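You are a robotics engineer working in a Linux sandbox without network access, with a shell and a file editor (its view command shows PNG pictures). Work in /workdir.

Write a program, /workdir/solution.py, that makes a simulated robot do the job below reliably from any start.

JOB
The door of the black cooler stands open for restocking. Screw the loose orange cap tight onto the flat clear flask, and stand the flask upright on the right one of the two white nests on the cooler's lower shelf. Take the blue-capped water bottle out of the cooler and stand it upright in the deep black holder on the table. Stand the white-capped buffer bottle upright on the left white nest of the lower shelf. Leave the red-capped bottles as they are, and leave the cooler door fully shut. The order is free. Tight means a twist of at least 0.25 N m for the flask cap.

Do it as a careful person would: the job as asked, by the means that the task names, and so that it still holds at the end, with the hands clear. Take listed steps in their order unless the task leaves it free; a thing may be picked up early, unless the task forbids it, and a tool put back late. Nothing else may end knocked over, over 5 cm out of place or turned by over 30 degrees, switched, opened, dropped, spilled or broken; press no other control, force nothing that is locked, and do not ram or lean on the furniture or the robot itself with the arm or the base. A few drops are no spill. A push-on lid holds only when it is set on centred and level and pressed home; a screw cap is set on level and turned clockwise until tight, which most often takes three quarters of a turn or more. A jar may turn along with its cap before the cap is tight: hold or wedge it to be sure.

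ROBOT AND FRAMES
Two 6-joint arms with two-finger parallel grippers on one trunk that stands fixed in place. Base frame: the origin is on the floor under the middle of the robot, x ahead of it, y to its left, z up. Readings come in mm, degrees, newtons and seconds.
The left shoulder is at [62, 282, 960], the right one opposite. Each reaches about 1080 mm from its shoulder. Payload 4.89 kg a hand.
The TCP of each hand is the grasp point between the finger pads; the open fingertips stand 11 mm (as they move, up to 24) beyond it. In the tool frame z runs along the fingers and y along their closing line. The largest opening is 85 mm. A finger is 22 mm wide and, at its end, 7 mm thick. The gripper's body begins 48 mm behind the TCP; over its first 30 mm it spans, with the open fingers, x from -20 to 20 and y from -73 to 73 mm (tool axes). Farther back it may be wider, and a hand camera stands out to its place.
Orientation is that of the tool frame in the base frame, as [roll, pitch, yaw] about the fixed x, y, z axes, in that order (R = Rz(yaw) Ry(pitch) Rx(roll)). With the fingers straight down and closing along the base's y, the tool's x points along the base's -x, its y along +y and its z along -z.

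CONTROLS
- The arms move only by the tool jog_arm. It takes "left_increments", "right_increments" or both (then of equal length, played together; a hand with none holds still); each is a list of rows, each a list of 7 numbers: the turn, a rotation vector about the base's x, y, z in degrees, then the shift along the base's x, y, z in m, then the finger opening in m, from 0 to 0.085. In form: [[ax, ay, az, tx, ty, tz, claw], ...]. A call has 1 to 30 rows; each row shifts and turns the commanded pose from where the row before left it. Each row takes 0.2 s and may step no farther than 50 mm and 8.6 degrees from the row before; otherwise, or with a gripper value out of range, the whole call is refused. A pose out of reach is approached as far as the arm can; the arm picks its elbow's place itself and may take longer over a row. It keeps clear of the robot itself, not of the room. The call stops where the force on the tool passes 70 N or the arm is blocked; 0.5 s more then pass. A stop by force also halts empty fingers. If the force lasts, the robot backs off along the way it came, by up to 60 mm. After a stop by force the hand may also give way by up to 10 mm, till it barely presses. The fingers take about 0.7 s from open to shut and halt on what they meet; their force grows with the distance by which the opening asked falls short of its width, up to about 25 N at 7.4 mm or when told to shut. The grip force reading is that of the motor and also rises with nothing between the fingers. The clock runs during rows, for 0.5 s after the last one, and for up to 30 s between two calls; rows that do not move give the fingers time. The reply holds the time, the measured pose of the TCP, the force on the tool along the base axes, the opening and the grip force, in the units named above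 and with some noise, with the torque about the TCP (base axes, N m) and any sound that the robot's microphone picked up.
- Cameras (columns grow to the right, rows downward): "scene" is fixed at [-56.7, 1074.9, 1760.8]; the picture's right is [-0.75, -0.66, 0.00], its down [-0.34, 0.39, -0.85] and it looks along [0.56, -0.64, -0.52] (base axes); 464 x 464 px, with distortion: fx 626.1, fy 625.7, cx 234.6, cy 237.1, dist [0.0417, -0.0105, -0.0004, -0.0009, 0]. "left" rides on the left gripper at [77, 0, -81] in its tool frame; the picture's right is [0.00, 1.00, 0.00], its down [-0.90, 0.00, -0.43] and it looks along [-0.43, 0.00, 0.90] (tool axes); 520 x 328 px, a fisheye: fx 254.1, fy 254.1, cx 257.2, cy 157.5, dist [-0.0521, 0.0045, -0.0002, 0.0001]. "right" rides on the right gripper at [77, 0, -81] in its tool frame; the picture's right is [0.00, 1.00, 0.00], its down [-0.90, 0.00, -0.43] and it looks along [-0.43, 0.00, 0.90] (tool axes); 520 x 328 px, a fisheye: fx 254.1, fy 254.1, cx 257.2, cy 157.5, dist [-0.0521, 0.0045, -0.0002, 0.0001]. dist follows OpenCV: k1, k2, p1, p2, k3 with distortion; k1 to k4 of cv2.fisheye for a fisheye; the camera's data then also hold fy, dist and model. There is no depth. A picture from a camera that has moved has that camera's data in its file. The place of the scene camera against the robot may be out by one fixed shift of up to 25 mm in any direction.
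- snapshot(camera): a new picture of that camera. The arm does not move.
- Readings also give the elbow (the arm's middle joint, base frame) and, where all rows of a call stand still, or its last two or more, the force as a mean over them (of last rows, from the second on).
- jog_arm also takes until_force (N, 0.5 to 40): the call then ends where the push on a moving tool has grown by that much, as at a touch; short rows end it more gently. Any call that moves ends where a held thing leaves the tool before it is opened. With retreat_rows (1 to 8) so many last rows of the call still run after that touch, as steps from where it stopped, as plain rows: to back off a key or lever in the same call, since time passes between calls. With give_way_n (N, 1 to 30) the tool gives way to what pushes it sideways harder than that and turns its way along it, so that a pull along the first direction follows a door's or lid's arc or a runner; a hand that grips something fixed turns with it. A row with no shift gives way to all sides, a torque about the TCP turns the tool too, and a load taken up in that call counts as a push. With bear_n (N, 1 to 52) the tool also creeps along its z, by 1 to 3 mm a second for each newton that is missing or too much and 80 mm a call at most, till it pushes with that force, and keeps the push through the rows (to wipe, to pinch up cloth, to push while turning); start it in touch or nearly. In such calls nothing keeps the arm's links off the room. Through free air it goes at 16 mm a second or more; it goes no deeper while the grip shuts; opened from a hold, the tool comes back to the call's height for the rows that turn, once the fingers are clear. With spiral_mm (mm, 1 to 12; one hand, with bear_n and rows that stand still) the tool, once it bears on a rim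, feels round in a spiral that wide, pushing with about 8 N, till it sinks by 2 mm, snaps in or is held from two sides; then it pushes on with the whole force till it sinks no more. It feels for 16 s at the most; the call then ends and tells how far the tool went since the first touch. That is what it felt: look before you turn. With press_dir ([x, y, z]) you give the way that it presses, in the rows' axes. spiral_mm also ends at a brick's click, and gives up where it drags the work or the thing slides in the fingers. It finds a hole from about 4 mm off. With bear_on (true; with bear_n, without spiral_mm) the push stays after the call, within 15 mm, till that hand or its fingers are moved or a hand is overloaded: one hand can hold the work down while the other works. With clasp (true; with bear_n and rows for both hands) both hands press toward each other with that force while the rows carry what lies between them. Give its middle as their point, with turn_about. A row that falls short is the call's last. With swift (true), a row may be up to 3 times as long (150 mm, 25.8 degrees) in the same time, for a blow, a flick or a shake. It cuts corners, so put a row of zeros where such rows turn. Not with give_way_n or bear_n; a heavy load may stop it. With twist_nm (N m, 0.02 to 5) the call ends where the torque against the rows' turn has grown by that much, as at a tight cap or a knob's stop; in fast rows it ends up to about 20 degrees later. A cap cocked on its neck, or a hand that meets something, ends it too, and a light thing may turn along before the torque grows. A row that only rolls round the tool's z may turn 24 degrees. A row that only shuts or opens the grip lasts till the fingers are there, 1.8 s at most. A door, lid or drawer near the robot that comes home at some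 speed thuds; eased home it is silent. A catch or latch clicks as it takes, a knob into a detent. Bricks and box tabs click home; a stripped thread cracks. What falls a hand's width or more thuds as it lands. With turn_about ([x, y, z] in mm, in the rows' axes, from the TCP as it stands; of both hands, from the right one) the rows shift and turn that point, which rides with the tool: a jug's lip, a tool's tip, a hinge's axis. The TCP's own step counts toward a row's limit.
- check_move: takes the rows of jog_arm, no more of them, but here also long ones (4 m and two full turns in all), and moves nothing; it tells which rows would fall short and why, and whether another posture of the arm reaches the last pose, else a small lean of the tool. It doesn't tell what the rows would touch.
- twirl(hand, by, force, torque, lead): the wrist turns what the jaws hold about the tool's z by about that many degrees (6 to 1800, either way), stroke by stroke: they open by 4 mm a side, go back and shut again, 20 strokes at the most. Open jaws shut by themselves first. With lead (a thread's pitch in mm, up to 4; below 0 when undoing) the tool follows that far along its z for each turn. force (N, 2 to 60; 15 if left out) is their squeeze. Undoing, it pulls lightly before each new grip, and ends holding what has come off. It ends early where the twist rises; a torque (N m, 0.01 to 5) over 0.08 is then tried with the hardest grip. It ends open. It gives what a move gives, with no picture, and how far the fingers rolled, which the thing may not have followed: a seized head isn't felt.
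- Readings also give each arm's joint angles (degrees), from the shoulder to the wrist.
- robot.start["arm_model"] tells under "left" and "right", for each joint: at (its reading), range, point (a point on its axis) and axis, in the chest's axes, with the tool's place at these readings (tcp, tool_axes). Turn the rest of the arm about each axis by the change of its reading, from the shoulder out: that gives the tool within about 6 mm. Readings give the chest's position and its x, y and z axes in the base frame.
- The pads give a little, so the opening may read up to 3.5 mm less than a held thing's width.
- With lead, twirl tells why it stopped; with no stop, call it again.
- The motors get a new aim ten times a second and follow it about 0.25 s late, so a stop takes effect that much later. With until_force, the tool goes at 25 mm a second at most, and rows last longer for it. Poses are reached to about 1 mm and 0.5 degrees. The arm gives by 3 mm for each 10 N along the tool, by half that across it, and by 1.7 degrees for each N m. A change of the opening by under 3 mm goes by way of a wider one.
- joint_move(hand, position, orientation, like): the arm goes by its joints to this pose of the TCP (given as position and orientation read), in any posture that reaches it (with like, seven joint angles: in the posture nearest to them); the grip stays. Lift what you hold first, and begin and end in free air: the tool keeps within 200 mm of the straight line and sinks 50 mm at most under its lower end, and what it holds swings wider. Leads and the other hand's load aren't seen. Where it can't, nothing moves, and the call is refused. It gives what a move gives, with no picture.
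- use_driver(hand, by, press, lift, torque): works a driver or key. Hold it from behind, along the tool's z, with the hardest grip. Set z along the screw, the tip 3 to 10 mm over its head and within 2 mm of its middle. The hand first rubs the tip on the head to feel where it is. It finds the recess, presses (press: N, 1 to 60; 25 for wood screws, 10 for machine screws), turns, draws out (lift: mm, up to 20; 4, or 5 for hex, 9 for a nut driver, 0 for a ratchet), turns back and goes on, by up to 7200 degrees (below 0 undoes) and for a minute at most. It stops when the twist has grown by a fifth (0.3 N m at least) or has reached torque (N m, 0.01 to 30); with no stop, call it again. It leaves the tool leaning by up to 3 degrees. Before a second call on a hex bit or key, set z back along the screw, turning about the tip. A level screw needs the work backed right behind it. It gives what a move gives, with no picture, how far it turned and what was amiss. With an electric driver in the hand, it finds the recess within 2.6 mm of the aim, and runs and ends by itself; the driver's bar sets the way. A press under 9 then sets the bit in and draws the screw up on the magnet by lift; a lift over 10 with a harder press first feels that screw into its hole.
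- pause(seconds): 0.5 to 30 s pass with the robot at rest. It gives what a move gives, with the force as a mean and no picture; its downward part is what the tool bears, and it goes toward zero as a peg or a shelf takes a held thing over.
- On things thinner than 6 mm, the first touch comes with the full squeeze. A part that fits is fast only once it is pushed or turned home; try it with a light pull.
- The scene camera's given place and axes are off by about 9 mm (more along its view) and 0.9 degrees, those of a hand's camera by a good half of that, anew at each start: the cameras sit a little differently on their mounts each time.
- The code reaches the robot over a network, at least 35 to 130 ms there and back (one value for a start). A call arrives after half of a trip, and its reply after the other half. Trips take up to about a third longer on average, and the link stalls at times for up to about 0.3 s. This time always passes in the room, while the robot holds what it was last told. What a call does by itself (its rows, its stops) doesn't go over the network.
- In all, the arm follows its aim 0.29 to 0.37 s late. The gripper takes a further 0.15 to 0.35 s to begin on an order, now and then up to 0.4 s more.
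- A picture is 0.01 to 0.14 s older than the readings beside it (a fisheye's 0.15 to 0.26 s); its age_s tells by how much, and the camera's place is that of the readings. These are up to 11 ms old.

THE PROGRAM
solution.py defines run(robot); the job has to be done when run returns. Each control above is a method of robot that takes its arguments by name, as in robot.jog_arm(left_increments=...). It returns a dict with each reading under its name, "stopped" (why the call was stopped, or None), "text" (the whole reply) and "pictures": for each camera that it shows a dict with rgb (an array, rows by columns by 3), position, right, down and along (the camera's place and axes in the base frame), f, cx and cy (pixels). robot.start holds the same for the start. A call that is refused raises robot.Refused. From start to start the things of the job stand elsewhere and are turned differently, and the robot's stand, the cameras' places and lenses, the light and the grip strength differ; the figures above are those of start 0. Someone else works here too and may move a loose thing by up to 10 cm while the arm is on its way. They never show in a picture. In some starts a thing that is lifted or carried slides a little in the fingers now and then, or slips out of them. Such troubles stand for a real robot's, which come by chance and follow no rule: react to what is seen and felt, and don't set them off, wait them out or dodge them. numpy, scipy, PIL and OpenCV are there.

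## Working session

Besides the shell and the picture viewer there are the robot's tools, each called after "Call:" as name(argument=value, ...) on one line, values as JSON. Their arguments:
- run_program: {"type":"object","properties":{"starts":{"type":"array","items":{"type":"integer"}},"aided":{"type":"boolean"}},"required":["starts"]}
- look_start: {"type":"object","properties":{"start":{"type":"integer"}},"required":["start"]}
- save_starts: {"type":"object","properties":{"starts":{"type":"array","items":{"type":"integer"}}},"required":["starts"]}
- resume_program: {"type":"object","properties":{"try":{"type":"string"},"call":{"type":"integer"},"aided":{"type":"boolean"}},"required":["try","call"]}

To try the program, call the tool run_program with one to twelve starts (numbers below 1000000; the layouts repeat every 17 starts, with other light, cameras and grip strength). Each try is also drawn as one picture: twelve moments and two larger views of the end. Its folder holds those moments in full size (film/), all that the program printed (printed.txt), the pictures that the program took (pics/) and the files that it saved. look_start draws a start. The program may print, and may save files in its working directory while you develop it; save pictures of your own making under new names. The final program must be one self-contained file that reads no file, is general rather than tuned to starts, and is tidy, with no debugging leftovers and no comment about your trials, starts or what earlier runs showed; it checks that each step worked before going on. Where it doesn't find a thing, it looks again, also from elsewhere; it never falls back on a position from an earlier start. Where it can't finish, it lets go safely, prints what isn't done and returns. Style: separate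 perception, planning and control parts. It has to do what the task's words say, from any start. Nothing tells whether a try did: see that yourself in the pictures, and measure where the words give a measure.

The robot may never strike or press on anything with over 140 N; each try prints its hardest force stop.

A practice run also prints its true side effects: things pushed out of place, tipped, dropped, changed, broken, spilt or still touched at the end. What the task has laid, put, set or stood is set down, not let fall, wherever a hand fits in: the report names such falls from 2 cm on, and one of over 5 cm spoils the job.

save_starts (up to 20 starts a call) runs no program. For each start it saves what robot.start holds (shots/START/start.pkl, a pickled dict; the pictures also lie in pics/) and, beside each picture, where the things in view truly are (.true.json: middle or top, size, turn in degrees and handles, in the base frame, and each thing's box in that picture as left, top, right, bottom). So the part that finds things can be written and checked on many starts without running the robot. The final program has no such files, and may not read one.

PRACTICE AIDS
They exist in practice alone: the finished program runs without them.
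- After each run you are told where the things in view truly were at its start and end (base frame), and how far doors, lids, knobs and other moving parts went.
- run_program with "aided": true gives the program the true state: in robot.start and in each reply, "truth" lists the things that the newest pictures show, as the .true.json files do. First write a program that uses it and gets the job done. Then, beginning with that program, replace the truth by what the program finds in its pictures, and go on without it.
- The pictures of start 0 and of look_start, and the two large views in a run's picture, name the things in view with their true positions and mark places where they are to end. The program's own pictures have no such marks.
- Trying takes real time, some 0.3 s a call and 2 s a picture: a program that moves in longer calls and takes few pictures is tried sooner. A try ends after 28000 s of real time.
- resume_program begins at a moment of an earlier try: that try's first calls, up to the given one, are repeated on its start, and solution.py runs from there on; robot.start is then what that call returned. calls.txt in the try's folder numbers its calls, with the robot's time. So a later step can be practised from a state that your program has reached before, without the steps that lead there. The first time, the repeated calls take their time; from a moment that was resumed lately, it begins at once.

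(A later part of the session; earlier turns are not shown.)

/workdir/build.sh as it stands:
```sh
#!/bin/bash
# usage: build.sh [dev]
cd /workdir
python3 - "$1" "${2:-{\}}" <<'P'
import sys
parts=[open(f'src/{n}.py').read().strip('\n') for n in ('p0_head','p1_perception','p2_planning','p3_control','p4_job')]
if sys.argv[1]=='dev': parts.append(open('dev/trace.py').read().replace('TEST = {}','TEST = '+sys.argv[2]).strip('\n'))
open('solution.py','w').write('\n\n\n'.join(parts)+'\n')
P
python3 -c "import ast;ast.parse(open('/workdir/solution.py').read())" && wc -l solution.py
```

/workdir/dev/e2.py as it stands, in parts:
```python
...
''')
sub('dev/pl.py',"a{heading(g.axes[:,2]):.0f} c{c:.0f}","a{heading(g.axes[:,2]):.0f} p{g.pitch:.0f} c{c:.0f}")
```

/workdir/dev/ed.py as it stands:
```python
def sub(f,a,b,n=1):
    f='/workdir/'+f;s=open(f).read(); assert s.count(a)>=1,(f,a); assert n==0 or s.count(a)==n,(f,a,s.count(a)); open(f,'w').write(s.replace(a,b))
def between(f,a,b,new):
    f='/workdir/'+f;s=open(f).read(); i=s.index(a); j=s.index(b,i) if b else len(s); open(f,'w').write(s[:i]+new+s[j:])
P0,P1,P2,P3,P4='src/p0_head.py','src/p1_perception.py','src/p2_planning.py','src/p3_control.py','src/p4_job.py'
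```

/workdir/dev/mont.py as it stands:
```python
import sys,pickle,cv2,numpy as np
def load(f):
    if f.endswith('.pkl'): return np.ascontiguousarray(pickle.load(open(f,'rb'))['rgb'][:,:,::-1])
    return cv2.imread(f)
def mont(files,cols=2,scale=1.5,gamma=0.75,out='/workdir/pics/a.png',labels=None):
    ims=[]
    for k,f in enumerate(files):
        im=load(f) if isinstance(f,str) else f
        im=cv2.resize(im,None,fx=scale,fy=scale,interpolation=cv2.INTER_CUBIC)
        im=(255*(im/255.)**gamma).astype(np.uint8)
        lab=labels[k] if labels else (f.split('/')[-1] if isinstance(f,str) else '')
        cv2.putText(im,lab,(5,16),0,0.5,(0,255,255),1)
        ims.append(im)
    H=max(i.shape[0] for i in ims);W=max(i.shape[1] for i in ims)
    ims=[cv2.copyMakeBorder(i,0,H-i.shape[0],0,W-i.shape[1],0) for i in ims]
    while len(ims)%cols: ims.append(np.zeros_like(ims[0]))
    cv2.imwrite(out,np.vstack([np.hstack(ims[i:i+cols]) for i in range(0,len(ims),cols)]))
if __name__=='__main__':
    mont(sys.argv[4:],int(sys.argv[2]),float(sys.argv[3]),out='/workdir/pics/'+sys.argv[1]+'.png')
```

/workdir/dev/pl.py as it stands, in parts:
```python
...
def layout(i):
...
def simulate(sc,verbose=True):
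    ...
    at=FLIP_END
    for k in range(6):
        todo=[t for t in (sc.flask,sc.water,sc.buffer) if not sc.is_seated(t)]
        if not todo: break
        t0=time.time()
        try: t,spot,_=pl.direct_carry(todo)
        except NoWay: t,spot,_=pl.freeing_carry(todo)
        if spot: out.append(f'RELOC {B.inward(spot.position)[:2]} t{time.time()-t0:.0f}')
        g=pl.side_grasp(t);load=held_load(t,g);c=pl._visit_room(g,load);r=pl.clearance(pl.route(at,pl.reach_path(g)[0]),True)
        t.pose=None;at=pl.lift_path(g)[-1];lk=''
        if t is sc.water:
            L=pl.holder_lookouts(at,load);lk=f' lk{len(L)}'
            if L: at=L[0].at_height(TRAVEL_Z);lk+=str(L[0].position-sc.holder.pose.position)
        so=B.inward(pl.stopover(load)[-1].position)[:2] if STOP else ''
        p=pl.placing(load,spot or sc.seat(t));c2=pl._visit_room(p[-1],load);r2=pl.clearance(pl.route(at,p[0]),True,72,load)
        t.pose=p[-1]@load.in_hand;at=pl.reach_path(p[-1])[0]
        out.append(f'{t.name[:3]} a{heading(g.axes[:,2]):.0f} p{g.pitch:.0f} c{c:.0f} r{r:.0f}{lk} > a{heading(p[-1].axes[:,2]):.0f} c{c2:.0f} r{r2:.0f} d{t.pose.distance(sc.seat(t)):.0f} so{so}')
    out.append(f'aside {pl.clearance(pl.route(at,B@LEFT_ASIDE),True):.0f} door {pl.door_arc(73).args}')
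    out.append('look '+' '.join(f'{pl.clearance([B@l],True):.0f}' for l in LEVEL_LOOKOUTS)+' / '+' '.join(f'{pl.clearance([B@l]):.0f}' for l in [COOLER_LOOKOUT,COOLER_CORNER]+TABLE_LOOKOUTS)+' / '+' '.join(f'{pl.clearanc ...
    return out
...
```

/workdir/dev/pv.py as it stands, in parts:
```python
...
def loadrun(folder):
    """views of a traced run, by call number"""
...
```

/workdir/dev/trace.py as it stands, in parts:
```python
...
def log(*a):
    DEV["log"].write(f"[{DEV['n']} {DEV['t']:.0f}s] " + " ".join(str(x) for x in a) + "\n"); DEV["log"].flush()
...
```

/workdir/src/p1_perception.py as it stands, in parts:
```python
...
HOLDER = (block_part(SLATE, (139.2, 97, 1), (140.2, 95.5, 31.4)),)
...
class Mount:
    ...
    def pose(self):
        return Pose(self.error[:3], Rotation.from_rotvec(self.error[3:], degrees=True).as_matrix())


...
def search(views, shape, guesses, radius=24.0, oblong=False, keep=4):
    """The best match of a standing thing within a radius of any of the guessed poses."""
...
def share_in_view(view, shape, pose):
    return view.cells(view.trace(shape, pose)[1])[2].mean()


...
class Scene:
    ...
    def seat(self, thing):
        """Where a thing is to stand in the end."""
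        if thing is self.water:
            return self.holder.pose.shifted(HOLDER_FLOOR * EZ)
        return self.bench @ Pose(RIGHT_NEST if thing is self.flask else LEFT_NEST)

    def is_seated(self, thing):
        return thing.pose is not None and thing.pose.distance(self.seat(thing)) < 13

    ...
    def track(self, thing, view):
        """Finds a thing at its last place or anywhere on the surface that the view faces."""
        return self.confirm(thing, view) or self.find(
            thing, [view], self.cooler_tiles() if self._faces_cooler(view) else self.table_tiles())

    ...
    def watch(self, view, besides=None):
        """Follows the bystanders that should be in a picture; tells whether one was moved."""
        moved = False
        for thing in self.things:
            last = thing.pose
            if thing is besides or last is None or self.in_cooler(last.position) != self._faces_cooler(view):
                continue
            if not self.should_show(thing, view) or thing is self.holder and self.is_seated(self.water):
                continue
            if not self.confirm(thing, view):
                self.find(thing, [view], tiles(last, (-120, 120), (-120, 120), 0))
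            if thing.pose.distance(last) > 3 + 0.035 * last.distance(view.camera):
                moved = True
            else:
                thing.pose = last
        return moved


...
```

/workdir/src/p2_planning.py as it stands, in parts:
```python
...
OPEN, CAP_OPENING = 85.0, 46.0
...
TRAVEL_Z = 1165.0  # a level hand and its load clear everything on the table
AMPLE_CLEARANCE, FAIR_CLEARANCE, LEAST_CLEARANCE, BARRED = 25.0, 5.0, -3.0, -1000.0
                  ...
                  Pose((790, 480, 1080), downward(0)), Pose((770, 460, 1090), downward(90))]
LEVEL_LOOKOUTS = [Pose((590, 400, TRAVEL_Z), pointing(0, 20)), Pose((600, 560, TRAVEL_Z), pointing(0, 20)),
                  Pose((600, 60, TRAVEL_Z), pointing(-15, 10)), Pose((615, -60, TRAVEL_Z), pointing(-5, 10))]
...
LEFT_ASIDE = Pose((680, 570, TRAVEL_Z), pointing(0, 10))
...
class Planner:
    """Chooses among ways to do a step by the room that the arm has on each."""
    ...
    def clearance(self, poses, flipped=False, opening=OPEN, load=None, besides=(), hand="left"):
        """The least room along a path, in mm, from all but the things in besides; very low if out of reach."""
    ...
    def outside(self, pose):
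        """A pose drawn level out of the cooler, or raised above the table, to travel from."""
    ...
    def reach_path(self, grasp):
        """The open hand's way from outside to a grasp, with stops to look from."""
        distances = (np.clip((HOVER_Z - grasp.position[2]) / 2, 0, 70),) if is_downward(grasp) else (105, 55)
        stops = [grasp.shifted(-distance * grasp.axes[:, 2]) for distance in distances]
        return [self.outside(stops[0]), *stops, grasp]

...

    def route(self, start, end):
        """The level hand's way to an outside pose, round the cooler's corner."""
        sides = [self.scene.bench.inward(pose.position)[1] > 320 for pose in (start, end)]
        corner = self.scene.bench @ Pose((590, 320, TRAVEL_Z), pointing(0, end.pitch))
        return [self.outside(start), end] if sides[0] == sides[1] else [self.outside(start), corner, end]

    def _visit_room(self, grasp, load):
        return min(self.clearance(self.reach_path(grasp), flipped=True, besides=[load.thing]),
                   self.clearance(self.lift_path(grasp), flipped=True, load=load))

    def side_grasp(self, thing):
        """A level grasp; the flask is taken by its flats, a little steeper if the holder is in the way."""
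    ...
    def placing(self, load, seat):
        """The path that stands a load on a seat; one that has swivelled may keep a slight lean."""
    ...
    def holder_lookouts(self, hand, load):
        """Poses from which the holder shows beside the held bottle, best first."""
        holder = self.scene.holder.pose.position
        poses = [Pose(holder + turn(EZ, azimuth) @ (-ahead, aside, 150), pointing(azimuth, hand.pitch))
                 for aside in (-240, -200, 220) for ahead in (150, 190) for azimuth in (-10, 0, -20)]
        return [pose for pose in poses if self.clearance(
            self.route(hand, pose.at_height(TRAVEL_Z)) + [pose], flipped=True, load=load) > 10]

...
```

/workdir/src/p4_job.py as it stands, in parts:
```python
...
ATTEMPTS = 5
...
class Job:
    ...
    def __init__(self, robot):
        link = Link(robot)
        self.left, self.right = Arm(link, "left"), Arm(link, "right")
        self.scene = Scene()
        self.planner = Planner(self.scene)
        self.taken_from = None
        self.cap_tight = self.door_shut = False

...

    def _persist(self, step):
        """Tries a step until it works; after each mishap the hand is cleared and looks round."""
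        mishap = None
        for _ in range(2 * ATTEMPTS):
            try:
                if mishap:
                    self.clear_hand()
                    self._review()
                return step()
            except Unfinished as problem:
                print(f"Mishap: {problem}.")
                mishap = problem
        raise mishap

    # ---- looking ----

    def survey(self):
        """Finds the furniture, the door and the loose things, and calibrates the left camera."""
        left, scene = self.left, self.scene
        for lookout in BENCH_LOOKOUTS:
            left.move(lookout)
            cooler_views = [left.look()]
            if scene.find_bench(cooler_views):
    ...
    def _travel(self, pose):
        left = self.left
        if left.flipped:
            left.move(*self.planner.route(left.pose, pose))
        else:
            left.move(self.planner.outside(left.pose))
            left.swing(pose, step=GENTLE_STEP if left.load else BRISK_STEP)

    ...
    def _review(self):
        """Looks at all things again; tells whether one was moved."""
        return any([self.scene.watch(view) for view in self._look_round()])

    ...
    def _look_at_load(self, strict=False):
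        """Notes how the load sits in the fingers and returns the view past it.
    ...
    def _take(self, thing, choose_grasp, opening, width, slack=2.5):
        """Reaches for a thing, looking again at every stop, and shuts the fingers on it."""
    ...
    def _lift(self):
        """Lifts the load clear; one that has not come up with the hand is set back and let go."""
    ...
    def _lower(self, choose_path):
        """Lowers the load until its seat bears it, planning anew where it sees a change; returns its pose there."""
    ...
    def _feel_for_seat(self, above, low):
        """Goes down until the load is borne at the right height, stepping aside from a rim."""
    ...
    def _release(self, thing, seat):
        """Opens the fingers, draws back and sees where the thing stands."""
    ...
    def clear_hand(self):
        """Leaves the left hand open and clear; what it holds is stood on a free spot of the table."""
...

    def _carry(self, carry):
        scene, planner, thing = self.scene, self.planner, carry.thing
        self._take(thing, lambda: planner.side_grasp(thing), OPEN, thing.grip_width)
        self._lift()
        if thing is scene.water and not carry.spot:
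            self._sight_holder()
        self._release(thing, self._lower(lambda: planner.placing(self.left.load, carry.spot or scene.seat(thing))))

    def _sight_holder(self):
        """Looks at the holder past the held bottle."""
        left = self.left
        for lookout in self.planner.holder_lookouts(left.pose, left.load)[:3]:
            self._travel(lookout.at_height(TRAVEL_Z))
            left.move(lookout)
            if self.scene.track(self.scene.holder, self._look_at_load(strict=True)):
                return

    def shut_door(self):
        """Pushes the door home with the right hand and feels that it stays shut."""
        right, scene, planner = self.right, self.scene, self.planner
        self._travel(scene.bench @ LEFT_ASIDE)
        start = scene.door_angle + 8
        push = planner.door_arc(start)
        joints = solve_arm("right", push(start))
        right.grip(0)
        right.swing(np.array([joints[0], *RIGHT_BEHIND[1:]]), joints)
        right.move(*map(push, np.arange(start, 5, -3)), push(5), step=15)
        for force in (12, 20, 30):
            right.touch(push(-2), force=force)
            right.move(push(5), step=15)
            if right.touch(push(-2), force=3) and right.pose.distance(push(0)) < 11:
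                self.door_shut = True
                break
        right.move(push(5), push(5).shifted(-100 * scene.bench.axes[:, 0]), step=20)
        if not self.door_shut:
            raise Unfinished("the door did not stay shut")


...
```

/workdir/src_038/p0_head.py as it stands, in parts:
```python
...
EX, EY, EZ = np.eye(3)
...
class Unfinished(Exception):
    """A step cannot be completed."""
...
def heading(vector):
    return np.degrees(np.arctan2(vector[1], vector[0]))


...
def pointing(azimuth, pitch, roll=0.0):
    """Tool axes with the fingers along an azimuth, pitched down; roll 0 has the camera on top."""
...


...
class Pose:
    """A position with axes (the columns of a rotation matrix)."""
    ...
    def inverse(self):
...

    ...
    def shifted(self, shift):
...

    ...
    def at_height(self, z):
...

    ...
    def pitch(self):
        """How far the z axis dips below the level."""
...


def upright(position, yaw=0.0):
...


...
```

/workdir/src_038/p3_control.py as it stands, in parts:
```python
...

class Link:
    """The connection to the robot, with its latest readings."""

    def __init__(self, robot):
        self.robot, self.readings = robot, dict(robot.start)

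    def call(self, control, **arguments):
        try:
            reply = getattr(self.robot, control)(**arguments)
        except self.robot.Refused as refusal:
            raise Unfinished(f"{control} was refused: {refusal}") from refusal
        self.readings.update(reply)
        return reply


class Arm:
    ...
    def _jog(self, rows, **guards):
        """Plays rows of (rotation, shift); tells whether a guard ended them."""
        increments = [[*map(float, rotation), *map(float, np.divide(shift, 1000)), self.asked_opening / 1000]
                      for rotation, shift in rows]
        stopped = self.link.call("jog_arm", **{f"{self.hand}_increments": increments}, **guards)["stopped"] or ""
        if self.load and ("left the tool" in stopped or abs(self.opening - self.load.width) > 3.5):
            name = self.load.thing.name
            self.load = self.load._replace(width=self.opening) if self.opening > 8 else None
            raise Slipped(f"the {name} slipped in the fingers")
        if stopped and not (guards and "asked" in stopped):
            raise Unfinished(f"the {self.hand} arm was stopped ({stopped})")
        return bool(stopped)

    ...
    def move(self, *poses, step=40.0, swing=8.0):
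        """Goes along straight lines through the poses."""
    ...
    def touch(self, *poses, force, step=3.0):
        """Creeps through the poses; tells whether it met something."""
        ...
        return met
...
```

```bash
cd /workdir; python3 - <<'E'
import glob,re
for f in sorted(glob.glob('runs/0[2-4]*/log.txt')):
    if re.search(r'/0(38|42)_',f): continue
    L=open(f).read().split('\n'); out=[]
    for i,l in enumerate(L):
        if 'jog_arm _sight_holder' in l:
            out+=[re.sub(r'.*holder (\w)\w+ q (\S+) guesses (\d+) err (.*)',r'\1 \2 g\3',m) for m in L[i+1:i+7] if 'find black holder' in m and m.split()[0] in (L[i+1].split()[0],)]
    if out: print(f[5:17],out,end=' | ')
E
cd dev; cat > t32.py <<'E'
import sys
sys.argv=sys.argv[:1]
exec(open('pl.py').read().split("if __name__")[0])
exec(open('pv.py').read().split('\n',2)[2])
V,_=loadrun('041_start58');v0=[v for v in V.values() if v.opening>84 and v.hand.pitch<44][0]
rel=v0.hand.inverse()@v0.stated
def fake(p):
    v=copy(v0);v.__dict__.pop('free_area',None);v.hand=p;v.stated=p@rel;return v
for p in LEVEL_LOOKOUTS[:2]+[Pose((x,y,z),pointing(a,pt)) for x,y,z,a,pt in [(520,400,1165,0,30),(520,330,1165,15,30),(540,300,1165,20,35),(560,420,1165,0,38),(560,560,1165,0,38),(520,300,1165,20,25),(520,560,1165,-10,30)]]:
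    cl=[]
    for off in [(-50,0),(-50,50),(0,0),(50,50),(-50,-50)]:
        sc=layout(0);sc.bench=Pose((*off,0));cl.append(round(Planner(sc).clearance([sc.bench@p],True)))
    v=fake(p);print(p.position,heading(p.axes[:,2]).round(),p.pitch.round(),cl)
    print('   ',' / '.join(' '.join('%d'%min(9,10*share_in_view(v,HOLDER,upright((x,y,800)))) for y in range(290,660,50)) for x in (660,700,760,820,900)))
E
python3 t32.py
```

```text
020_start10/ ['T 0.69 g1'] | 020_start11/ ['T 0.68 g1'] | 020_start12/ ['T 0.66 g1'] | 020_start14/ ['T 0.69 g1'] | 020_start16/ ['T 0.72 g1'] | 020_start20/ ['T 0.67 g1'] | 021_start12/ ['T 0.65 g1'] | 021_start13/ ['T 0.68 g1'] | 021_start15/ ['T 0.66 g1'] | 022_start21/ ['T 0.72 g1'] | 022_start22/ ['T 0.65 g1'] | 022_start23/ ['T 0.69 g1'] | 022_start24/ ['T 0.7 g1'] | 022_start25/ ['T 0.59 g1'] | 022_start27/ ['T 0.67 g1'] | 022_start28/ ['T 0.71 g1'] | 028_start21/ ['T 0.63 g1'] | 028_start26/ ['T 0.63 g1'] | 028_start27/ ['T 0.6 g1'] | 028_start28/ ['T 0.74 g1'] | 029_start29/ ['T 0.67 g1'] | 029_start31/ ['T 0.7 g1'] | 029_start32/ ['T 0.72 g1'] | 029_start34/ ['T 0.68 g1'] | 029_start35/ ['T 0.61 g1'] | 029_start36/ ['T 0.73 g1'] | 029_start37/ ['T 0.75 g1'] | 029_start38/ ['T 0.63 g1'] | 029_start39/ ['T 0.72 g1'] | 029_start40/ ['T 0.67 g1'] | 030_start30/ ['T 0.67 g1'] | 030_start33/ ['T 0.52 g1'] | 035_start41/ ['T 0.7 g1'] | 035_start42/ ['T 0.65 g1'] | 035_start43/ ['T 0.68 g1'] | 035_start44/ ['T 0.56 g1', 'T 0.62 g1'] | 035_start45/ ['T 0.69 g1'] | 035_start46/ ['T 0.62 g1'] | 041_start58/ ['T 0.73 g1'] | 041_start59/ ['T 0.69 g1'] | 041_start63/ ['T 0.71 g1'] | Traceback (most recent call last):
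  File "/workdir/dev/t32.py", line 5, in <module>
    V,_=loadrun('041_start58');v0=[v for v in V.values() if v.opening>84 and v.hand.pitch<44][0]
        ~~~~~~~^^^^^^^^^^^^^^^
  File "<string>", line 23, in loadrun
NameError: name 'glob' is not defined. Did you forget to import 'glob'?
```

```bash
cd /workdir/dev; sed -i '1s/.*/import sys,glob,os/' t32.py; python3 t32.py
```

```text
[ 590.  400. 1165.] 0.0 20.0 [78, 75, 81, 80, 82]
    7 9 9 7 4 2 0 0 / 8 9 9 8 5 3 0 1 / 9 9 9 9 7 4 2 2 / 9 9 9 9 8 6 5 5 / 9 9 9 9 9 8 7 7
[ 600.  560. 1165.] 0.0 20.0 [71, 69, 74, 74, 73]
    0 1 3 6 8 9 7 5 / 0 2 3 6 9 9 8 6 / 1 3 5 8 9 9 9 9 / 4 5 6 9 9 9 9 9 / 6 7 8 9 9 9 9 9
[ 520.  400. 1165.] 0.0 30.0 [65, 60, 70, 70, 70]
    8 9 9 9 7 6 4 4 / 9 9 9 9 8 6 6 6 / 9 9 9 9 9 8 8 8 / 9 9 9 9 9 9 9 9 / 9 9 9 9 9 9 9 9
[ 520.  330. 1165.] 15.0 30.0 [82, 78, 83, 81, 81]
    9 9 9 9 7 7 7 8 / 9 9 9 9 8 8 7 9 / 9 9 9 9 9 9 9 9 / 9 9 9 9 9 9 9 9 / 9 9 9 9 9 9 9 9
[ 540.  300. 1165.] 20.0 35.0 [78, 79, 79, 80, 60]
    9 9 9 8 7 7 9 9 / 9 9 9 9 9 8 9 9 / 9 9 9 9 9 9 9 9 / 9 9 9 9 9 9 9 9 / 9 9 9 9 9 9 9 9
[ 560.  420. 1165.] 0.0 38.0 [63, 56, 65, 64, 67]
    7 9 9 9 9 7 6 5 / 8 9 9 9 9 7 7 6 / 9 9 9 9 9 9 8 9 / 9 9 9 9 9 9 9 9 / 9 9 9 9 9 9 9 9
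[ 560.  560. 1165.] 0.0 38.0 [40, 32, 53, 51, 49]
    5 5 6 8 9 9 9 8 / 6 6 7 8 9 9 9 9 / 9 8 8 9 9 9 9 9 / 9 9 9 9 9 9 9 9 / 9 9 9 9 9 9 9 9
[ 520.  300. 1165.] 20.0 25.0 [70, 85, 75, 86, 47]
    9 9 9 8 6 6 6 8 / 9 9 9 9 7 7 7 8 / 9 9 9 9 9 9 9 9 / 9 9 9 9 9 9 9 9 / 9 9 9 9 9 9 9 9
[ 520.  560. 1165.] -10.0 30.0 [-1000, -1000, 39, 47, 18]
    6 6 7 9 9 9 9 6 / 7 7 8 9 9 9 9 7 / 9 9 9 9 9 9 9 8 / 9 9 9 9 9 9 9 9 / 9 9 9 9 9 9 9 9
```

```bash
cd /workdir/dev; cat > e4.py <<'E'
from ed import *
between(P2,"    def route(self, start, end):","    def _visit_room",'''    def route(self, start, end, load):
        """The level hand's way to an outside pose: straight if that is clear, else round the cooler's corner."""
        corner = self.scene.bench @ Pose((590, 320, TRAVEL_Z), pointing(0, end.pitch))
        straight, roundabout = [self.outside(start), end], [self.outside(start), corner, end]
        needed = np.clip(self.clearance(roundabout, flipped=True, load=load) - 3, 0, AMPLE_CLEARANCE)
        return straight if self.clearance(straight, flipped=True, load=load) > needed else roundabout

''')
sub(P2,"self.route(hand, pose.at_height(TRAVEL_Z)) + [pose]","self.route(hand, pose.at_height(TRAVEL_Z), load) + [pose]")
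sub(P2,"LEVEL_LOOKOUTS = [Pose((590, 400, TRAVEL_Z), pointing(0, 20)),","LEVEL_LOOKOUTS = [Pose((520, 330, TRAVEL_Z), pointing(15, 30)),")
sub(P4,"self.planner.route(left.pose, pose))","self.planner.route(left.pose, pose, left.load))")
sub(P3,'''class Link:''','''class Knocked(Unfinished):
    """The arm has run into something."""


class Link:''')
sub(P3,'''raise Unfinished(f"the {self.hand} arm was stopped ({stopped})")''','''raise Knocked(f"the {self.hand} arm was stopped ({stopped})")''')
between(P4,"    def _persist(self, step):","    # ---- looking ----",'''    def _persist(self, step):
        """Tries a step until it works, but not past a second knock; after a mishap the hand is cleared."""
        mishaps = []
        while len(mishaps) < 2 * ATTEMPTS and sum(isinstance(mishap, Knocked) for mishap in mishaps) < 2:
            try:
                if mishaps:
                    self.clear_hand()
                    self._review()
                return step()
            except Unfinished as problem:
                print(f"Mishap: {problem}.")
                mishaps.append(problem)
        raise mishaps[-1]

''')
between(P4,"    def _carry(self, carry):","    def shut_door",'''    def _carry(self, carry):
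        """Takes a thing to its spot or seat; if the holder is not where it was, the water bottle goes back."""
        scene, planner = self.scene, self.planner
        thing, spot, _ = carry
        self._take(thing, lambda: planner.side_grasp(thing), OPEN, thing.grip_width)
        self._lift()
        if thing is scene.water and not spot and not self._sight_holder() and not self.holder_sought:
            scene.holder.pose, self.holder_sought, spot = None, True, self.taken_from
        self._release(thing, self._lower(lambda: planner.placing(self.left.load, spot or scene.seat(thing))))

    def _sight_holder(self):
        """Looks for the holder past the held bottle; tells whether it was found."""
        left = self.left
        for lookout in self.planner.holder_lookouts(left.pose, left.load)[:2]:
            self._travel(lookout.at_height(TRAVEL_Z))
            left.move(lookout)
            if self.scene.track(self.scene.holder, self._look_at_load(strict=True)):
                return True
        return False

''')
sub(P4,"        self.cap_tight = self.door_shut = False","        self.cap_tight = self.holder_sought = self.door_shut = False")
sub(P1," or thing is self.holder and self.is_seated(self.water):",":")
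sub('dev/pl.py',"pl.route(at,pl.reach_path(g)[0])","pl.route(at,pl.reach_path(g)[0],None)")
sub('dev/pl.py',"pl.route(at,p[0])","pl.route(at,p[0],load)")
sub('dev/pl.py',"pl.route(at,B@LEFT_ASIDE)","pl.route(at,B@LEFT_ASIDE,None)")
E
python3 e4.py; grep -n "def watch" -A22 ../src/p1_perception.py; export OMP_NUM_THREADS=1; (python3 pl.py 0 1 2 3 4 5 6 7 8 > /tmp/a.txt & python3 pl.py 9 10 11 12 13 14 15 16 > /tmp/b.txt; wait); cat /tmp/a.txt /tmp/b.txt | sed 's/ so / /g; s/\] .*| fla/] fla/; s/ \/.* \([0-9]*s\)/ \1/; s/ d0//g; s/door ([^)]*)//' | cut -c1-420
```

```text
490:    def watch(self, view, besides=None):
491-        """Follows the bystanders that should be in a picture; tells whether one was moved."""
492-        moved = False
493-        for thing in self.things:
494-            last = thing.pose
495-            if thing is besides or last is None or self.in_cooler(last.position) != self._faces_cooler(view):
496-                continue
497-            if not self.should_show(thing, view):
498-                continue
499-            if not self.confirm(thing, view):
500-                self.find(thing, [view], tiles(last, (-120, 120), (-120, 120), 0))
501-            if thing.pose.distance(last) > 3 + 0.035 * last.distance(view.camera):
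502-                moved = True
503-            else:
504-                thing.pose = last
505-        return moved
506-
507-
508-def measure_in_hand(view, load):
509-    """The load as its coloured top shows it: the same unless it has slid, None if it is not seen.
510-
511-    A thing slides along its axis; held from the side, it also swivels between the finger pads.
512-    """
0 [0. 0.] fla a-15 p9 c15 r52 > a-12 c21 r21 | wat a-5 p5 c27 r39 lk13[-189. -210.  150.] > a0 c37 r61 | buf a0 p5 c42 r43 > a-6 c26 r50 | aside 43  | look 83 74 90 43 5s
1 [0. 0.] fla a0 p9 c11 r77 > a-12 c21 r40 | wat a-5 p5 c27 r39 lk13[-189. -210.  150.] > a0 c40 r44 | buf a0 p5 c41 r71 > a-6 c26 r56 | aside 43  | look 83 74 90 43 5s
2 [0. 0.] fla a-15 p9 c18 r52 > a-12 c21 r21 | wat a-5 p5 c27 r39 lk14[-189. -210.  150.] > a0 c38 r53 | buf a0 p5 c34 r34 > a-6 c26 r41 | aside 43  | look 83 74 90 43 7s
3 [ 0. 50.] fla a15 p9 c23 r43 > a-12 c26 r41 | wat a0 p5 c28 r40 lk4[-150. -240.  150.] > a0 c40 r84 | buf a35 p5 c17 r65 > a-9 c27 r20 | aside 44  | look 80 72 91 44 5s
4 [50. 50.] fla a0 p9 c18 r77 > a-12 c27 r42 | wat a-10 p5 c28 r41 lk17[-189. -210.  150.] > a0 c40 r37 | buf a20 p5 c32 r88 > a-12 c26 r32 | aside 46  | look 81 74 92 45 7s
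5 [0. 0.] fla a15 p9 c15 r77 > a-12 c21 r40 | wat a-5 p5 c27 r39 lk12[-189. -210.  150.] > a0 c40 r70 | buf a25 p5 c29 r55 > a-6 c26 r29 | aside 43  | look 83 74 90 43 6s
6 [ 0. 50.] fla a-15 p9 c18 r62 > a-9 c13 r19 | wat a-10 p5 c29 r18 lk9[-189. -210.  150.] > a0 c35 r57 | buf a0 p5 c34 r35 > a-9 c27 r32 | aside 44  | look 80 72 91 44 4s
7 [-50.  50.] fla a-0 p9 c21 r71 > a-12 c23 r39 | wat a-5 p5 c31 r39 lk4[-150. -240.  150.] > a-12 c26 r50 | buf a45 p5 c24 r50 > a-6 c30 r25 | aside 43  | look 78 69 91 43 7s
8 [0. 0.] fla a-15 p9 c-1 r52 > a-12 c21 r21 | wat a-5 p5 c27 r39 lk11[-189. -210.  150.] > a0 c36 r70 | buf a10 p5 c29 r86 > a-6 c26 r29 | aside 43  | look 83 74 90 43 9s
9 [50.  0.] fla a4 p9 c13 r77 > a-12 c24 r41 | wat a0 p5 c27 r40 lk15[-189. -210.  150.] > a0 c40 r70 | buf a0 p5 c39 r39 > a-6 c29 r56 | aside 43  | look 83 76 91 44 5s
10 [0. 0.] fla a0 p9 c25 r77 > a-12 c21 r34 | wat a-5 p5 c28 r39 lk13[-189. -210.  150.] > a0 c38 r58 | buf a20 p5 c31 r49 > a-6 c26 r34 | aside 43  | look 83 74 90 43 4s
11 [0. 0.] fla a0 p9 c21 r38 > a-9 c13 r18 | wat a-10 p5 c42 r17 lk7[-189. -210.  150.] > a0 c36 r86 | buf a20 p5 c14 r84 > a-6 c26 r14 | aside 43  | look 83 74 90 43 5s
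12 [0. 0.] fla a-4 p9 c7 r77 > a-12 c21 r40 | wat a-5 p5 c27 r39 lk13[-189. -210.  150.] > a0 c38 r55 | buf a10 p5 c28 r87 > a-6 c26 r28 | aside 43  | look 83 74 90 43 15s
13 [0. 0.] fla a4 p9 c24 r25 > a-12 c21 r27 | wat a-5 p5 c27 r39 lk7[-189. -210.  150.] > a0 c32 r86 | buf a0 p5 c26 r74 > a-6 c26 r56 | aside 43  | look 83 74 90 43 4s
14 [0. 0.] fla a-0 p9 c20 r56 > a-12 c21 r33 | wat a-10 p5 c33 r39 lk11[-189. -210.  150.] > a0 c36 r69 | buf a5 p5 c35 r39 > a-6 c26 r48 | aside 43  | look 83 74 90 43 4s
15 [0. 0.] fla a0 p9 c19 r77 > a-12 c21 r34 | wat a0 p5 c10 r39 lk11[-189. -210.  150.] > a0 c36 r68 | buf a15 p5 c29 r54 > a-6 c26 r25 | aside 43  | look 83 74 90 43 5s
16 [0. 0.] fla a15 p9 c14 r26 > a-12 c21 r21 | wat a0 p5 c17 r39 lk7[-189. -210.  150.] > a-6 c25 r84 | buf a25 p5 c16 r81 > a-6 c26 r24 | aside 43  | look 83 74 90 43 8s
```

```bash
cd /workdir; ./build.sh dev 'dict(corrupt=0.7,force_reloc=1)'
```

```text
2027 solution.py
```

Call:
run_program(starts=[1,8,3,16], aided=true)

```text
start 1: the program ran to its end; ended at 466 s after 205 calls; force stops 0; side effects: none; picture: runs/043_start1/film.png
truly, at the start (base frame, mm): culture flask middle [874.0, 411.0, 878.0], turned -88.0 degrees; lower right cooler nest top [800.0, -135.0, 1015.0], turned -90.0 degrees; sterile water bottle middle [800.0, 0.0, 1103.0], turned -90.0 degrees; deep plate holder seat top [690.0, 346.0, 806.0], turned -90.0 degrees; buffer bottle middle [662.0, 561.0, 888.0], turned 44.0 degrees; lower left cooler nest top [800.0, 0.0, 1015.0], turned -90.0 degrees; cooler door middle [408.0, -206.0, 1289.0], turned to 65.0 degrees (shut 0.0, open 120.0)
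truly, at the end (base frame, mm): culture flask middle [801.0, -134.0, 1093.0], turned 168.0 degrees; lower right cooler nest top [800.0, -135.0, 1015.0], turned -90.0 degrees; sterile water bottle middle [689.0, 348.0, 894.0], turned -84.0 degrees; deep plate holder seat top [690.0, 346.0, 806.0], turned -90.0 degrees; buffer bottle middle [802.0, 0.0, 1103.0], turned 40.0 degrees; lower left cooler nest top [800.0, 0.0, 1015.0], turned -90.0 degrees; cooler door middle [679.0, -50.0, 1289.0], turned to -0.0 degrees (shut 0.0, open 120.0); bottle cap middle [689.0, 348.0, 975.0], turned -84.0 degrees; bottle cap middle [802.0, 0.0, 1184.0], turned 40.0 degrees; deep plate holder middle [690.0, 346.0, 821.0], turned -90.0 degrees; bottle cap middle [900.0, 145.0, 1170.0], turned -86.0 degrees; medium bottle middle [900.0, 145.0, 1409.0], turned -95.0 degrees
truly, parts that move: cooler door turns from 0 (shut) to 120 (open) degrees: 65 at the start, -0 to 65 on the way, -0 at the end
[13] CORRUPT black holder [27.4 33.6  0. ]
[95] RELOC buffer bottle [721.4 481.1 800. ]
[95] CORRUPT buffer bottle [44.3 45.8  0. ]
[141] CORRUPT buffer bottle [-67.1  44.9   0. ]
[165] CORRUPT flask [76.7 19.5  0. ]
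The job is done.
calls 205 t 465.8 cpu 25

start 8: the program ran to its end; ended at 483 s after 215 calls; force stops 0; side effects: none; picture: runs/043_start8/film.png
truly, at the start (base frame, mm): culture flask middle [819.0, 355.0, 878.0], turned 36.0 degrees; lower right cooler nest top [800.0, -135.0, 1015.0], turned -90.0 degrees; sterile water bottle middle [800.0, 0.0, 1103.0], turned -90.0 degrees; deep plate holder seat top [690.0, 386.0, 806.0], turned -90.0 degrees; buffer bottle middle [775.0, 564.0, 888.0], turned 17.0 degrees; lower left cooler nest top [800.0, 0.0, 1015.0], turned -90.0 degrees; cooler door middle [408.0, -206.0, 1289.0], turned to 65.0 degrees (shut 0.0, open 120.0)
truly, at the end (base frame, mm): culture flask middle [800.0, -135.0, 1093.0], turned -12.0 degrees; lower right cooler nest top [800.0, -135.0, 1015.0], turned -90.0 degrees; sterile water bottle middle [689.0, 387.0, 894.0], turned -86.0 degrees; deep plate holder seat top [690.0, 386.0, 806.0], turned -90.0 degrees; buffer bottle middle [800.0, 0.0, 1103.0], turned 0.0 degrees; lower left cooler nest top [800.0, 0.0, 1015.0], turned -90.0 degrees; cooler door middle [679.0, -50.0, 1289.0], turned to -0.0 degrees (shut 0.0, open 120.0); bottle cap middle [689.0, 387.0, 975.0], turned -86.0 degrees; bottle cap middle [800.0, 0.0, 1184.0], turned 0.0 degrees; deep plate holder middle [690.0, 386.0, 821.0], turned -90.0 degrees; bottle cap middle [900.0, 145.0, 1170.0], turned -86.0 degrees; medium bottle middle [900.0, 145.0, 1409.0], turned -95.0 degrees
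truly, parts that move: cooler door turns from 0 (shut) to 120 (open) degrees: 65 at the start, -0 to 65 on the way, -0 at the end
[14] CORRUPT black holder [26.  52.4  0. ]
[35] CORRUPT flask [42.1 23.2  0. ]
[100] RELOC water bottle [680.8 600.1 800. ]
[123] CORRUPT black holder [ 74.8 -43.8   0. ]
[175] CORRUPT buffer bottle [33.4 18.7  0. ]
The job is done.
calls 215 t 482.9 cpu 35

start 3: the program ran to its end; ended at 474 s after 206 calls; force stops 0; side effects: none; picture: runs/043_start3/film.png
truly, at the start (base frame, mm): culture flask middle [842.0, 416.0, 878.0], turned -65.0 degrees; lower right cooler nest top [800.0, -85.0, 1015.0], turned -90.0 degrees; sterile water bottle middle [819.0, 46.0, 1103.0], turned -54.0 degrees; deep plate holder seat top [690.0, 520.0, 806.0], turned -90.0 degrees; buffer bottle middle [739.0, 720.0, 888.0], turned -1.0 degrees; lower left cooler nest top [800.0, 50.0, 1015.0], turned -90.0 degrees; cooler door middle [408.0, -156.0, 1289.0], turned to 65.0 degrees (shut 0.0, open 120.0)
truly, at the end (base frame, mm): culture flask middle [800.0, -86.0, 1093.0], turned 168.0 degrees; lower right cooler nest top [800.0, -85.0, 1015.0], turned -90.0 degrees; sterile water bottle middle [686.0, 520.0, 894.0], turned -48.0 degrees; deep plate holder seat top [690.0, 520.0, 806.0], turned -90.0 degrees; buffer bottle middle [799.0, 50.0, 1103.0], turned -49.0 degrees; lower left cooler nest top [800.0, 50.0, 1015.0], turned -90.0 degrees; cooler door middle [679.0, 0.0, 1289.0], turned to -0.0 degrees (shut 0.0, open 120.0); bottle cap middle [686.0, 520.0, 975.0], turned -48.0 degrees; deep plate holder middle [690.0, 520.0, 821.0], turned -90.0 degrees; bottle cap middle [799.0, 50.0, 1184.0], turned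 -49.0 degrees; bottle cap middle [900.0, 195.0, 1170.0], turned -86.0 degrees; medium bottle middle [900.0, 195.0, 1409.0], turned -95.0 degrees
truly, parts that move: cooler door turns from 0 (shut) to 120 (open) degrees: 65 at the start, -0 to 65 on the way, -0 at the end
[13] CORRUPT water bottle [39.3 40.2  0. ]
[31] CORRUPT buffer bottle [-77.1  -1.7   0. ]
[106] CORRUPT buffer bottle [-43.5 -70.    0. ]
[118] SLID _lift orange cap [79. -0. -8.] -> [ 74.  -0. -10.] tilt 0 -> 1 z 1239.0
[118] SLID _lift flask [ 6. -0.  3.] -> [ 2. -0.  3.] tilt 0 -> 1 z 1166.0
[127] CORRUPT water bottle [ 46.5 -14.2   0. ]
Mishap: there is no clear way to pick up the water bottle.
[136] CORRUPT water bottle [ 18.3 -71.    0. ]
Mishap: there is no clear way to pick up the water bottle.
[166] CORRUPT buffer bottle [-48.6 -63.6   0. ]
The job is done.
calls 206 t 474.1 cpu 36

start 16: the program ran to its end; ended at 505 s after 214 calls; force stops 0; side effects: none; picture: runs/043_start16/film.png
truly, at the start (base frame, mm): culture flask middle [878.0, 332.0, 878.0], turned -71.0 degrees; lower right cooler nest top [800.0, -135.0, 1015.0], turned -90.0 degrees; sterile water bottle middle [824.0, -5.0, 1103.0], turned 35.0 degrees; deep plate holder seat top [662.0, 420.0, 806.0], turned -90.0 degrees; buffer bottle middle [788.0, 614.0, 888.0], turned 150.0 degrees; lower left cooler nest top [800.0, 0.0, 1015.0], turned -90.0 degrees; cooler door middle [408.0, -206.0, 1289.0], turned to 65.0 degrees (shut 0.0, open 120.0); bottle cap middle [788.0, 614.0, 969.0], turned 150.0 degrees
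truly, at the end (base frame, mm): culture flask middle [800.0, -136.0, 1093.0], turned 168.0 degrees; lower right cooler nest top [800.0, -135.0, 1015.0], turned -90.0 degrees; sterile water bottle middle [662.0, 421.0, 894.0], turned 26.0 degrees; deep plate holder seat top [662.0, 420.0, 806.0], turned -90.0 degrees; buffer bottle middle [801.0, -1.0, 1103.0], turned 118.0 degrees; lower left cooler nest top [800.0, 0.0, 1015.0], turned -90.0 degrees; cooler door middle [679.0, -50.0, 1289.0], turned to -0.0 degrees (shut 0.0, open 120.0); bottle cap middle [662.0, 421.0, 975.0], turned 26.0 degrees; bottle cap middle [801.0, -1.0, 1184.0], turned 118.0 degrees; deep plate holder middle [662.0, 420.0, 821.0], turned -90.0 degrees; bottle cap middle [900.0, 145.0, 1170.0], turned -86.0 degrees; medium bottle middle [900.0, 145.0, 1409.0], turned -95.0 degrees
truly, parts that move: cooler door turns from 0 (shut) to 120 (open) degrees: 65 at the start, 0 to 65 on the way, -0 at the end
[15] CORRUPT buffer bottle [45.8 13.2  0. ]
[35] CORRUPT water bottle [ -8.7 -39.8   0. ]
[98] RELOC flask [681.3 558.5 800. ]
[119] CORRUPT water bottle [26.3 83.5  0. ]
[148] CORRUPT flask [31.8 -0.9  0. ]
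[170] CORRUPT buffer bottle [-66.   53.5   0. ]
The job is done.
calls 214 t 505.4 cpu 54
```

```bash
cd /workdir; for r in runs/043*; do echo $r; n=$(grep -n "shut_door" $r/log.txt | head -1 | cut -d: -f1); head -$n $r/log.txt | tail -22 | grep find | sed 's/ *find//; s/guesses/g/; s/  */ /g' | cut -c1-80; done
```

```text
runs/043_start1
[187 420s] flask True q 0.75 g 1 err [ 1. 0.5 0. -0.4]
[190 423s] flask True q 0.83 g 1 err [1.2 0.4 0. 0.2]
[190 423s] buffer bottle True q 0.78 g 1 err [ 3.7 2.8 0. -0. ]
[192 426s] flask True q 0.8 g 1 err [-0.4 0.8 0. -0.7]
[192 426s] buffer bottle True q 0.81 g 1 err [ 1.7 0.7 0. -0. ]
[194 429s] water bottle True q 0.99 g 1 err [0.9 1.6 0. 0. ]
runs/043_start16
[195 458s] buffer bottle True q 0.76 g 1 err [ 1.7 -1.2 0. 0. ]
[198 461s] flask True q 0.73 g 1 err [ 2.8 -2.9 0. 0.4]
[198 461s] buffer bottle True q 0.79 g 1 err [ 4.8 -2.2 0. 0. ]
[200 464s] flask True q 0.77 g 1 err [ 2.5 -1.7 0. 0.2]
[200 464s] buffer bottle True q 0.82 g 1 err [4.3 0.1 0. 0. ]
[202 468s] water bottle True q 0.98 g 1 err [ 0.9 -0.2 0. -0. ]
runs/043_start3
[188 427s] buffer bottle True q 0.81 g 1 err [ 0.3 -0.7 -0. 0. ]
[191 430s] flask True q 0.8 g 1 err [-0.8 -0.1 0. -0.7]
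[191 430s] buffer bottle True q 0.85 g 1 err [ 0.3 -0.3 -0. 0. ]
[193 433s] flask True q 0.79 g 1 err [ 0.3 -1.1 0. 0.3]
[193 433s] buffer bottle True q 0.83 g 1 err [ 1.9 0.1 -0. 0. ]
[195 437s] water bottle True q 0.96 g 1 err [0.3 1.1 0. 0. ]
[195 437s] black holder True q 0.74 g 1 err [-1.4 0.7 0. 0.2]
runs/043_start8
[193 429s] flask True q 0.83 g 1 err [ 0.7 -1.4 -0. -0.1]
[197 437s] buffer bottle True q 0.73 g 1 err [-0.6 0.1 0. -0. ]
[200 440s] flask True q 0.75 g 1 err [-1.1 1. -0. -1.1]
[200 440s] buffer bottle True q 0.78 g 1 err [ 1.4 -0.5 0. -0. ]
[202 443s] flask True q 0.78 g 1 err [ 0.8 0.6 -0. -0.5]
[202 443s] buffer bottle True q 0.78 g 1 err [ 1.3 1.6 0. -0. ]
[204 447s] water bottle True q 0.98 g 1 err [ 0.8 -0. 0. 0. ]
```

```bash
cd /workdir; grep -hE "(_lower|_feel_for_seat) \{'until_force': 3\}.* w 7[0-9].*as much" runs/0[2-4]*/log.txt | sed 's/.* l \[[^,]*, [^,]*, \([0-9.]*\)\].*/\1/' | sort -n | tr '\n' ' '
```

```text
897.2 897.5 898.5 898.7 899.1 899.8 902.9 903.0 903.7 904.0 904.1 904.2 904.3 904.4 904.5 904.7 904.7 905.0 905.1 905.2 905.6 905.8 906.2 906.4 906.8 906.8 907.1 907.8 918.2 939.6 939.9 939.9 940.0 940.1 940.2 940.2 940.3 940.8 940.9 940.9 941.3 1111.7 1112.1 1112.4 1112.8 1112.8 1113.0 1113.0 1113.2 1113.2 1113.3 1113.3 1113.4 1113.5 1113.9 1114.3 1114.4 1114.4 1114.5 1114.6 1114.7 1117.3 1118.4 1119.4 
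```

```bash
cd /workdir/dev; cat > e5.py <<'E'
from ed import *
between(P4,"    def _feel_for_seat(self, above, low):","    def _release(",'''    def _feel_for_seat(self, above, low):
        """Goes down until the load is borne at the right height, stepping aside from a rim."""
        left = self.left
        lowest = -4 if left.flipped else -20  # how a load hangs is less well known from above
        for aside in np.outer((0, 4, -4), low.axes[:, 1]):
            left.move(above.shifted(aside))
            met = left.touch(low.shifted(aside - 20 * EZ), force=3)
            if met and lowest < left.pose.position[2] - low.position[2] < 12:
                return True
        return False

''')
E
python3 e5.py; cd ..; ./build.sh dev
```

```text
2029 solution.py
```

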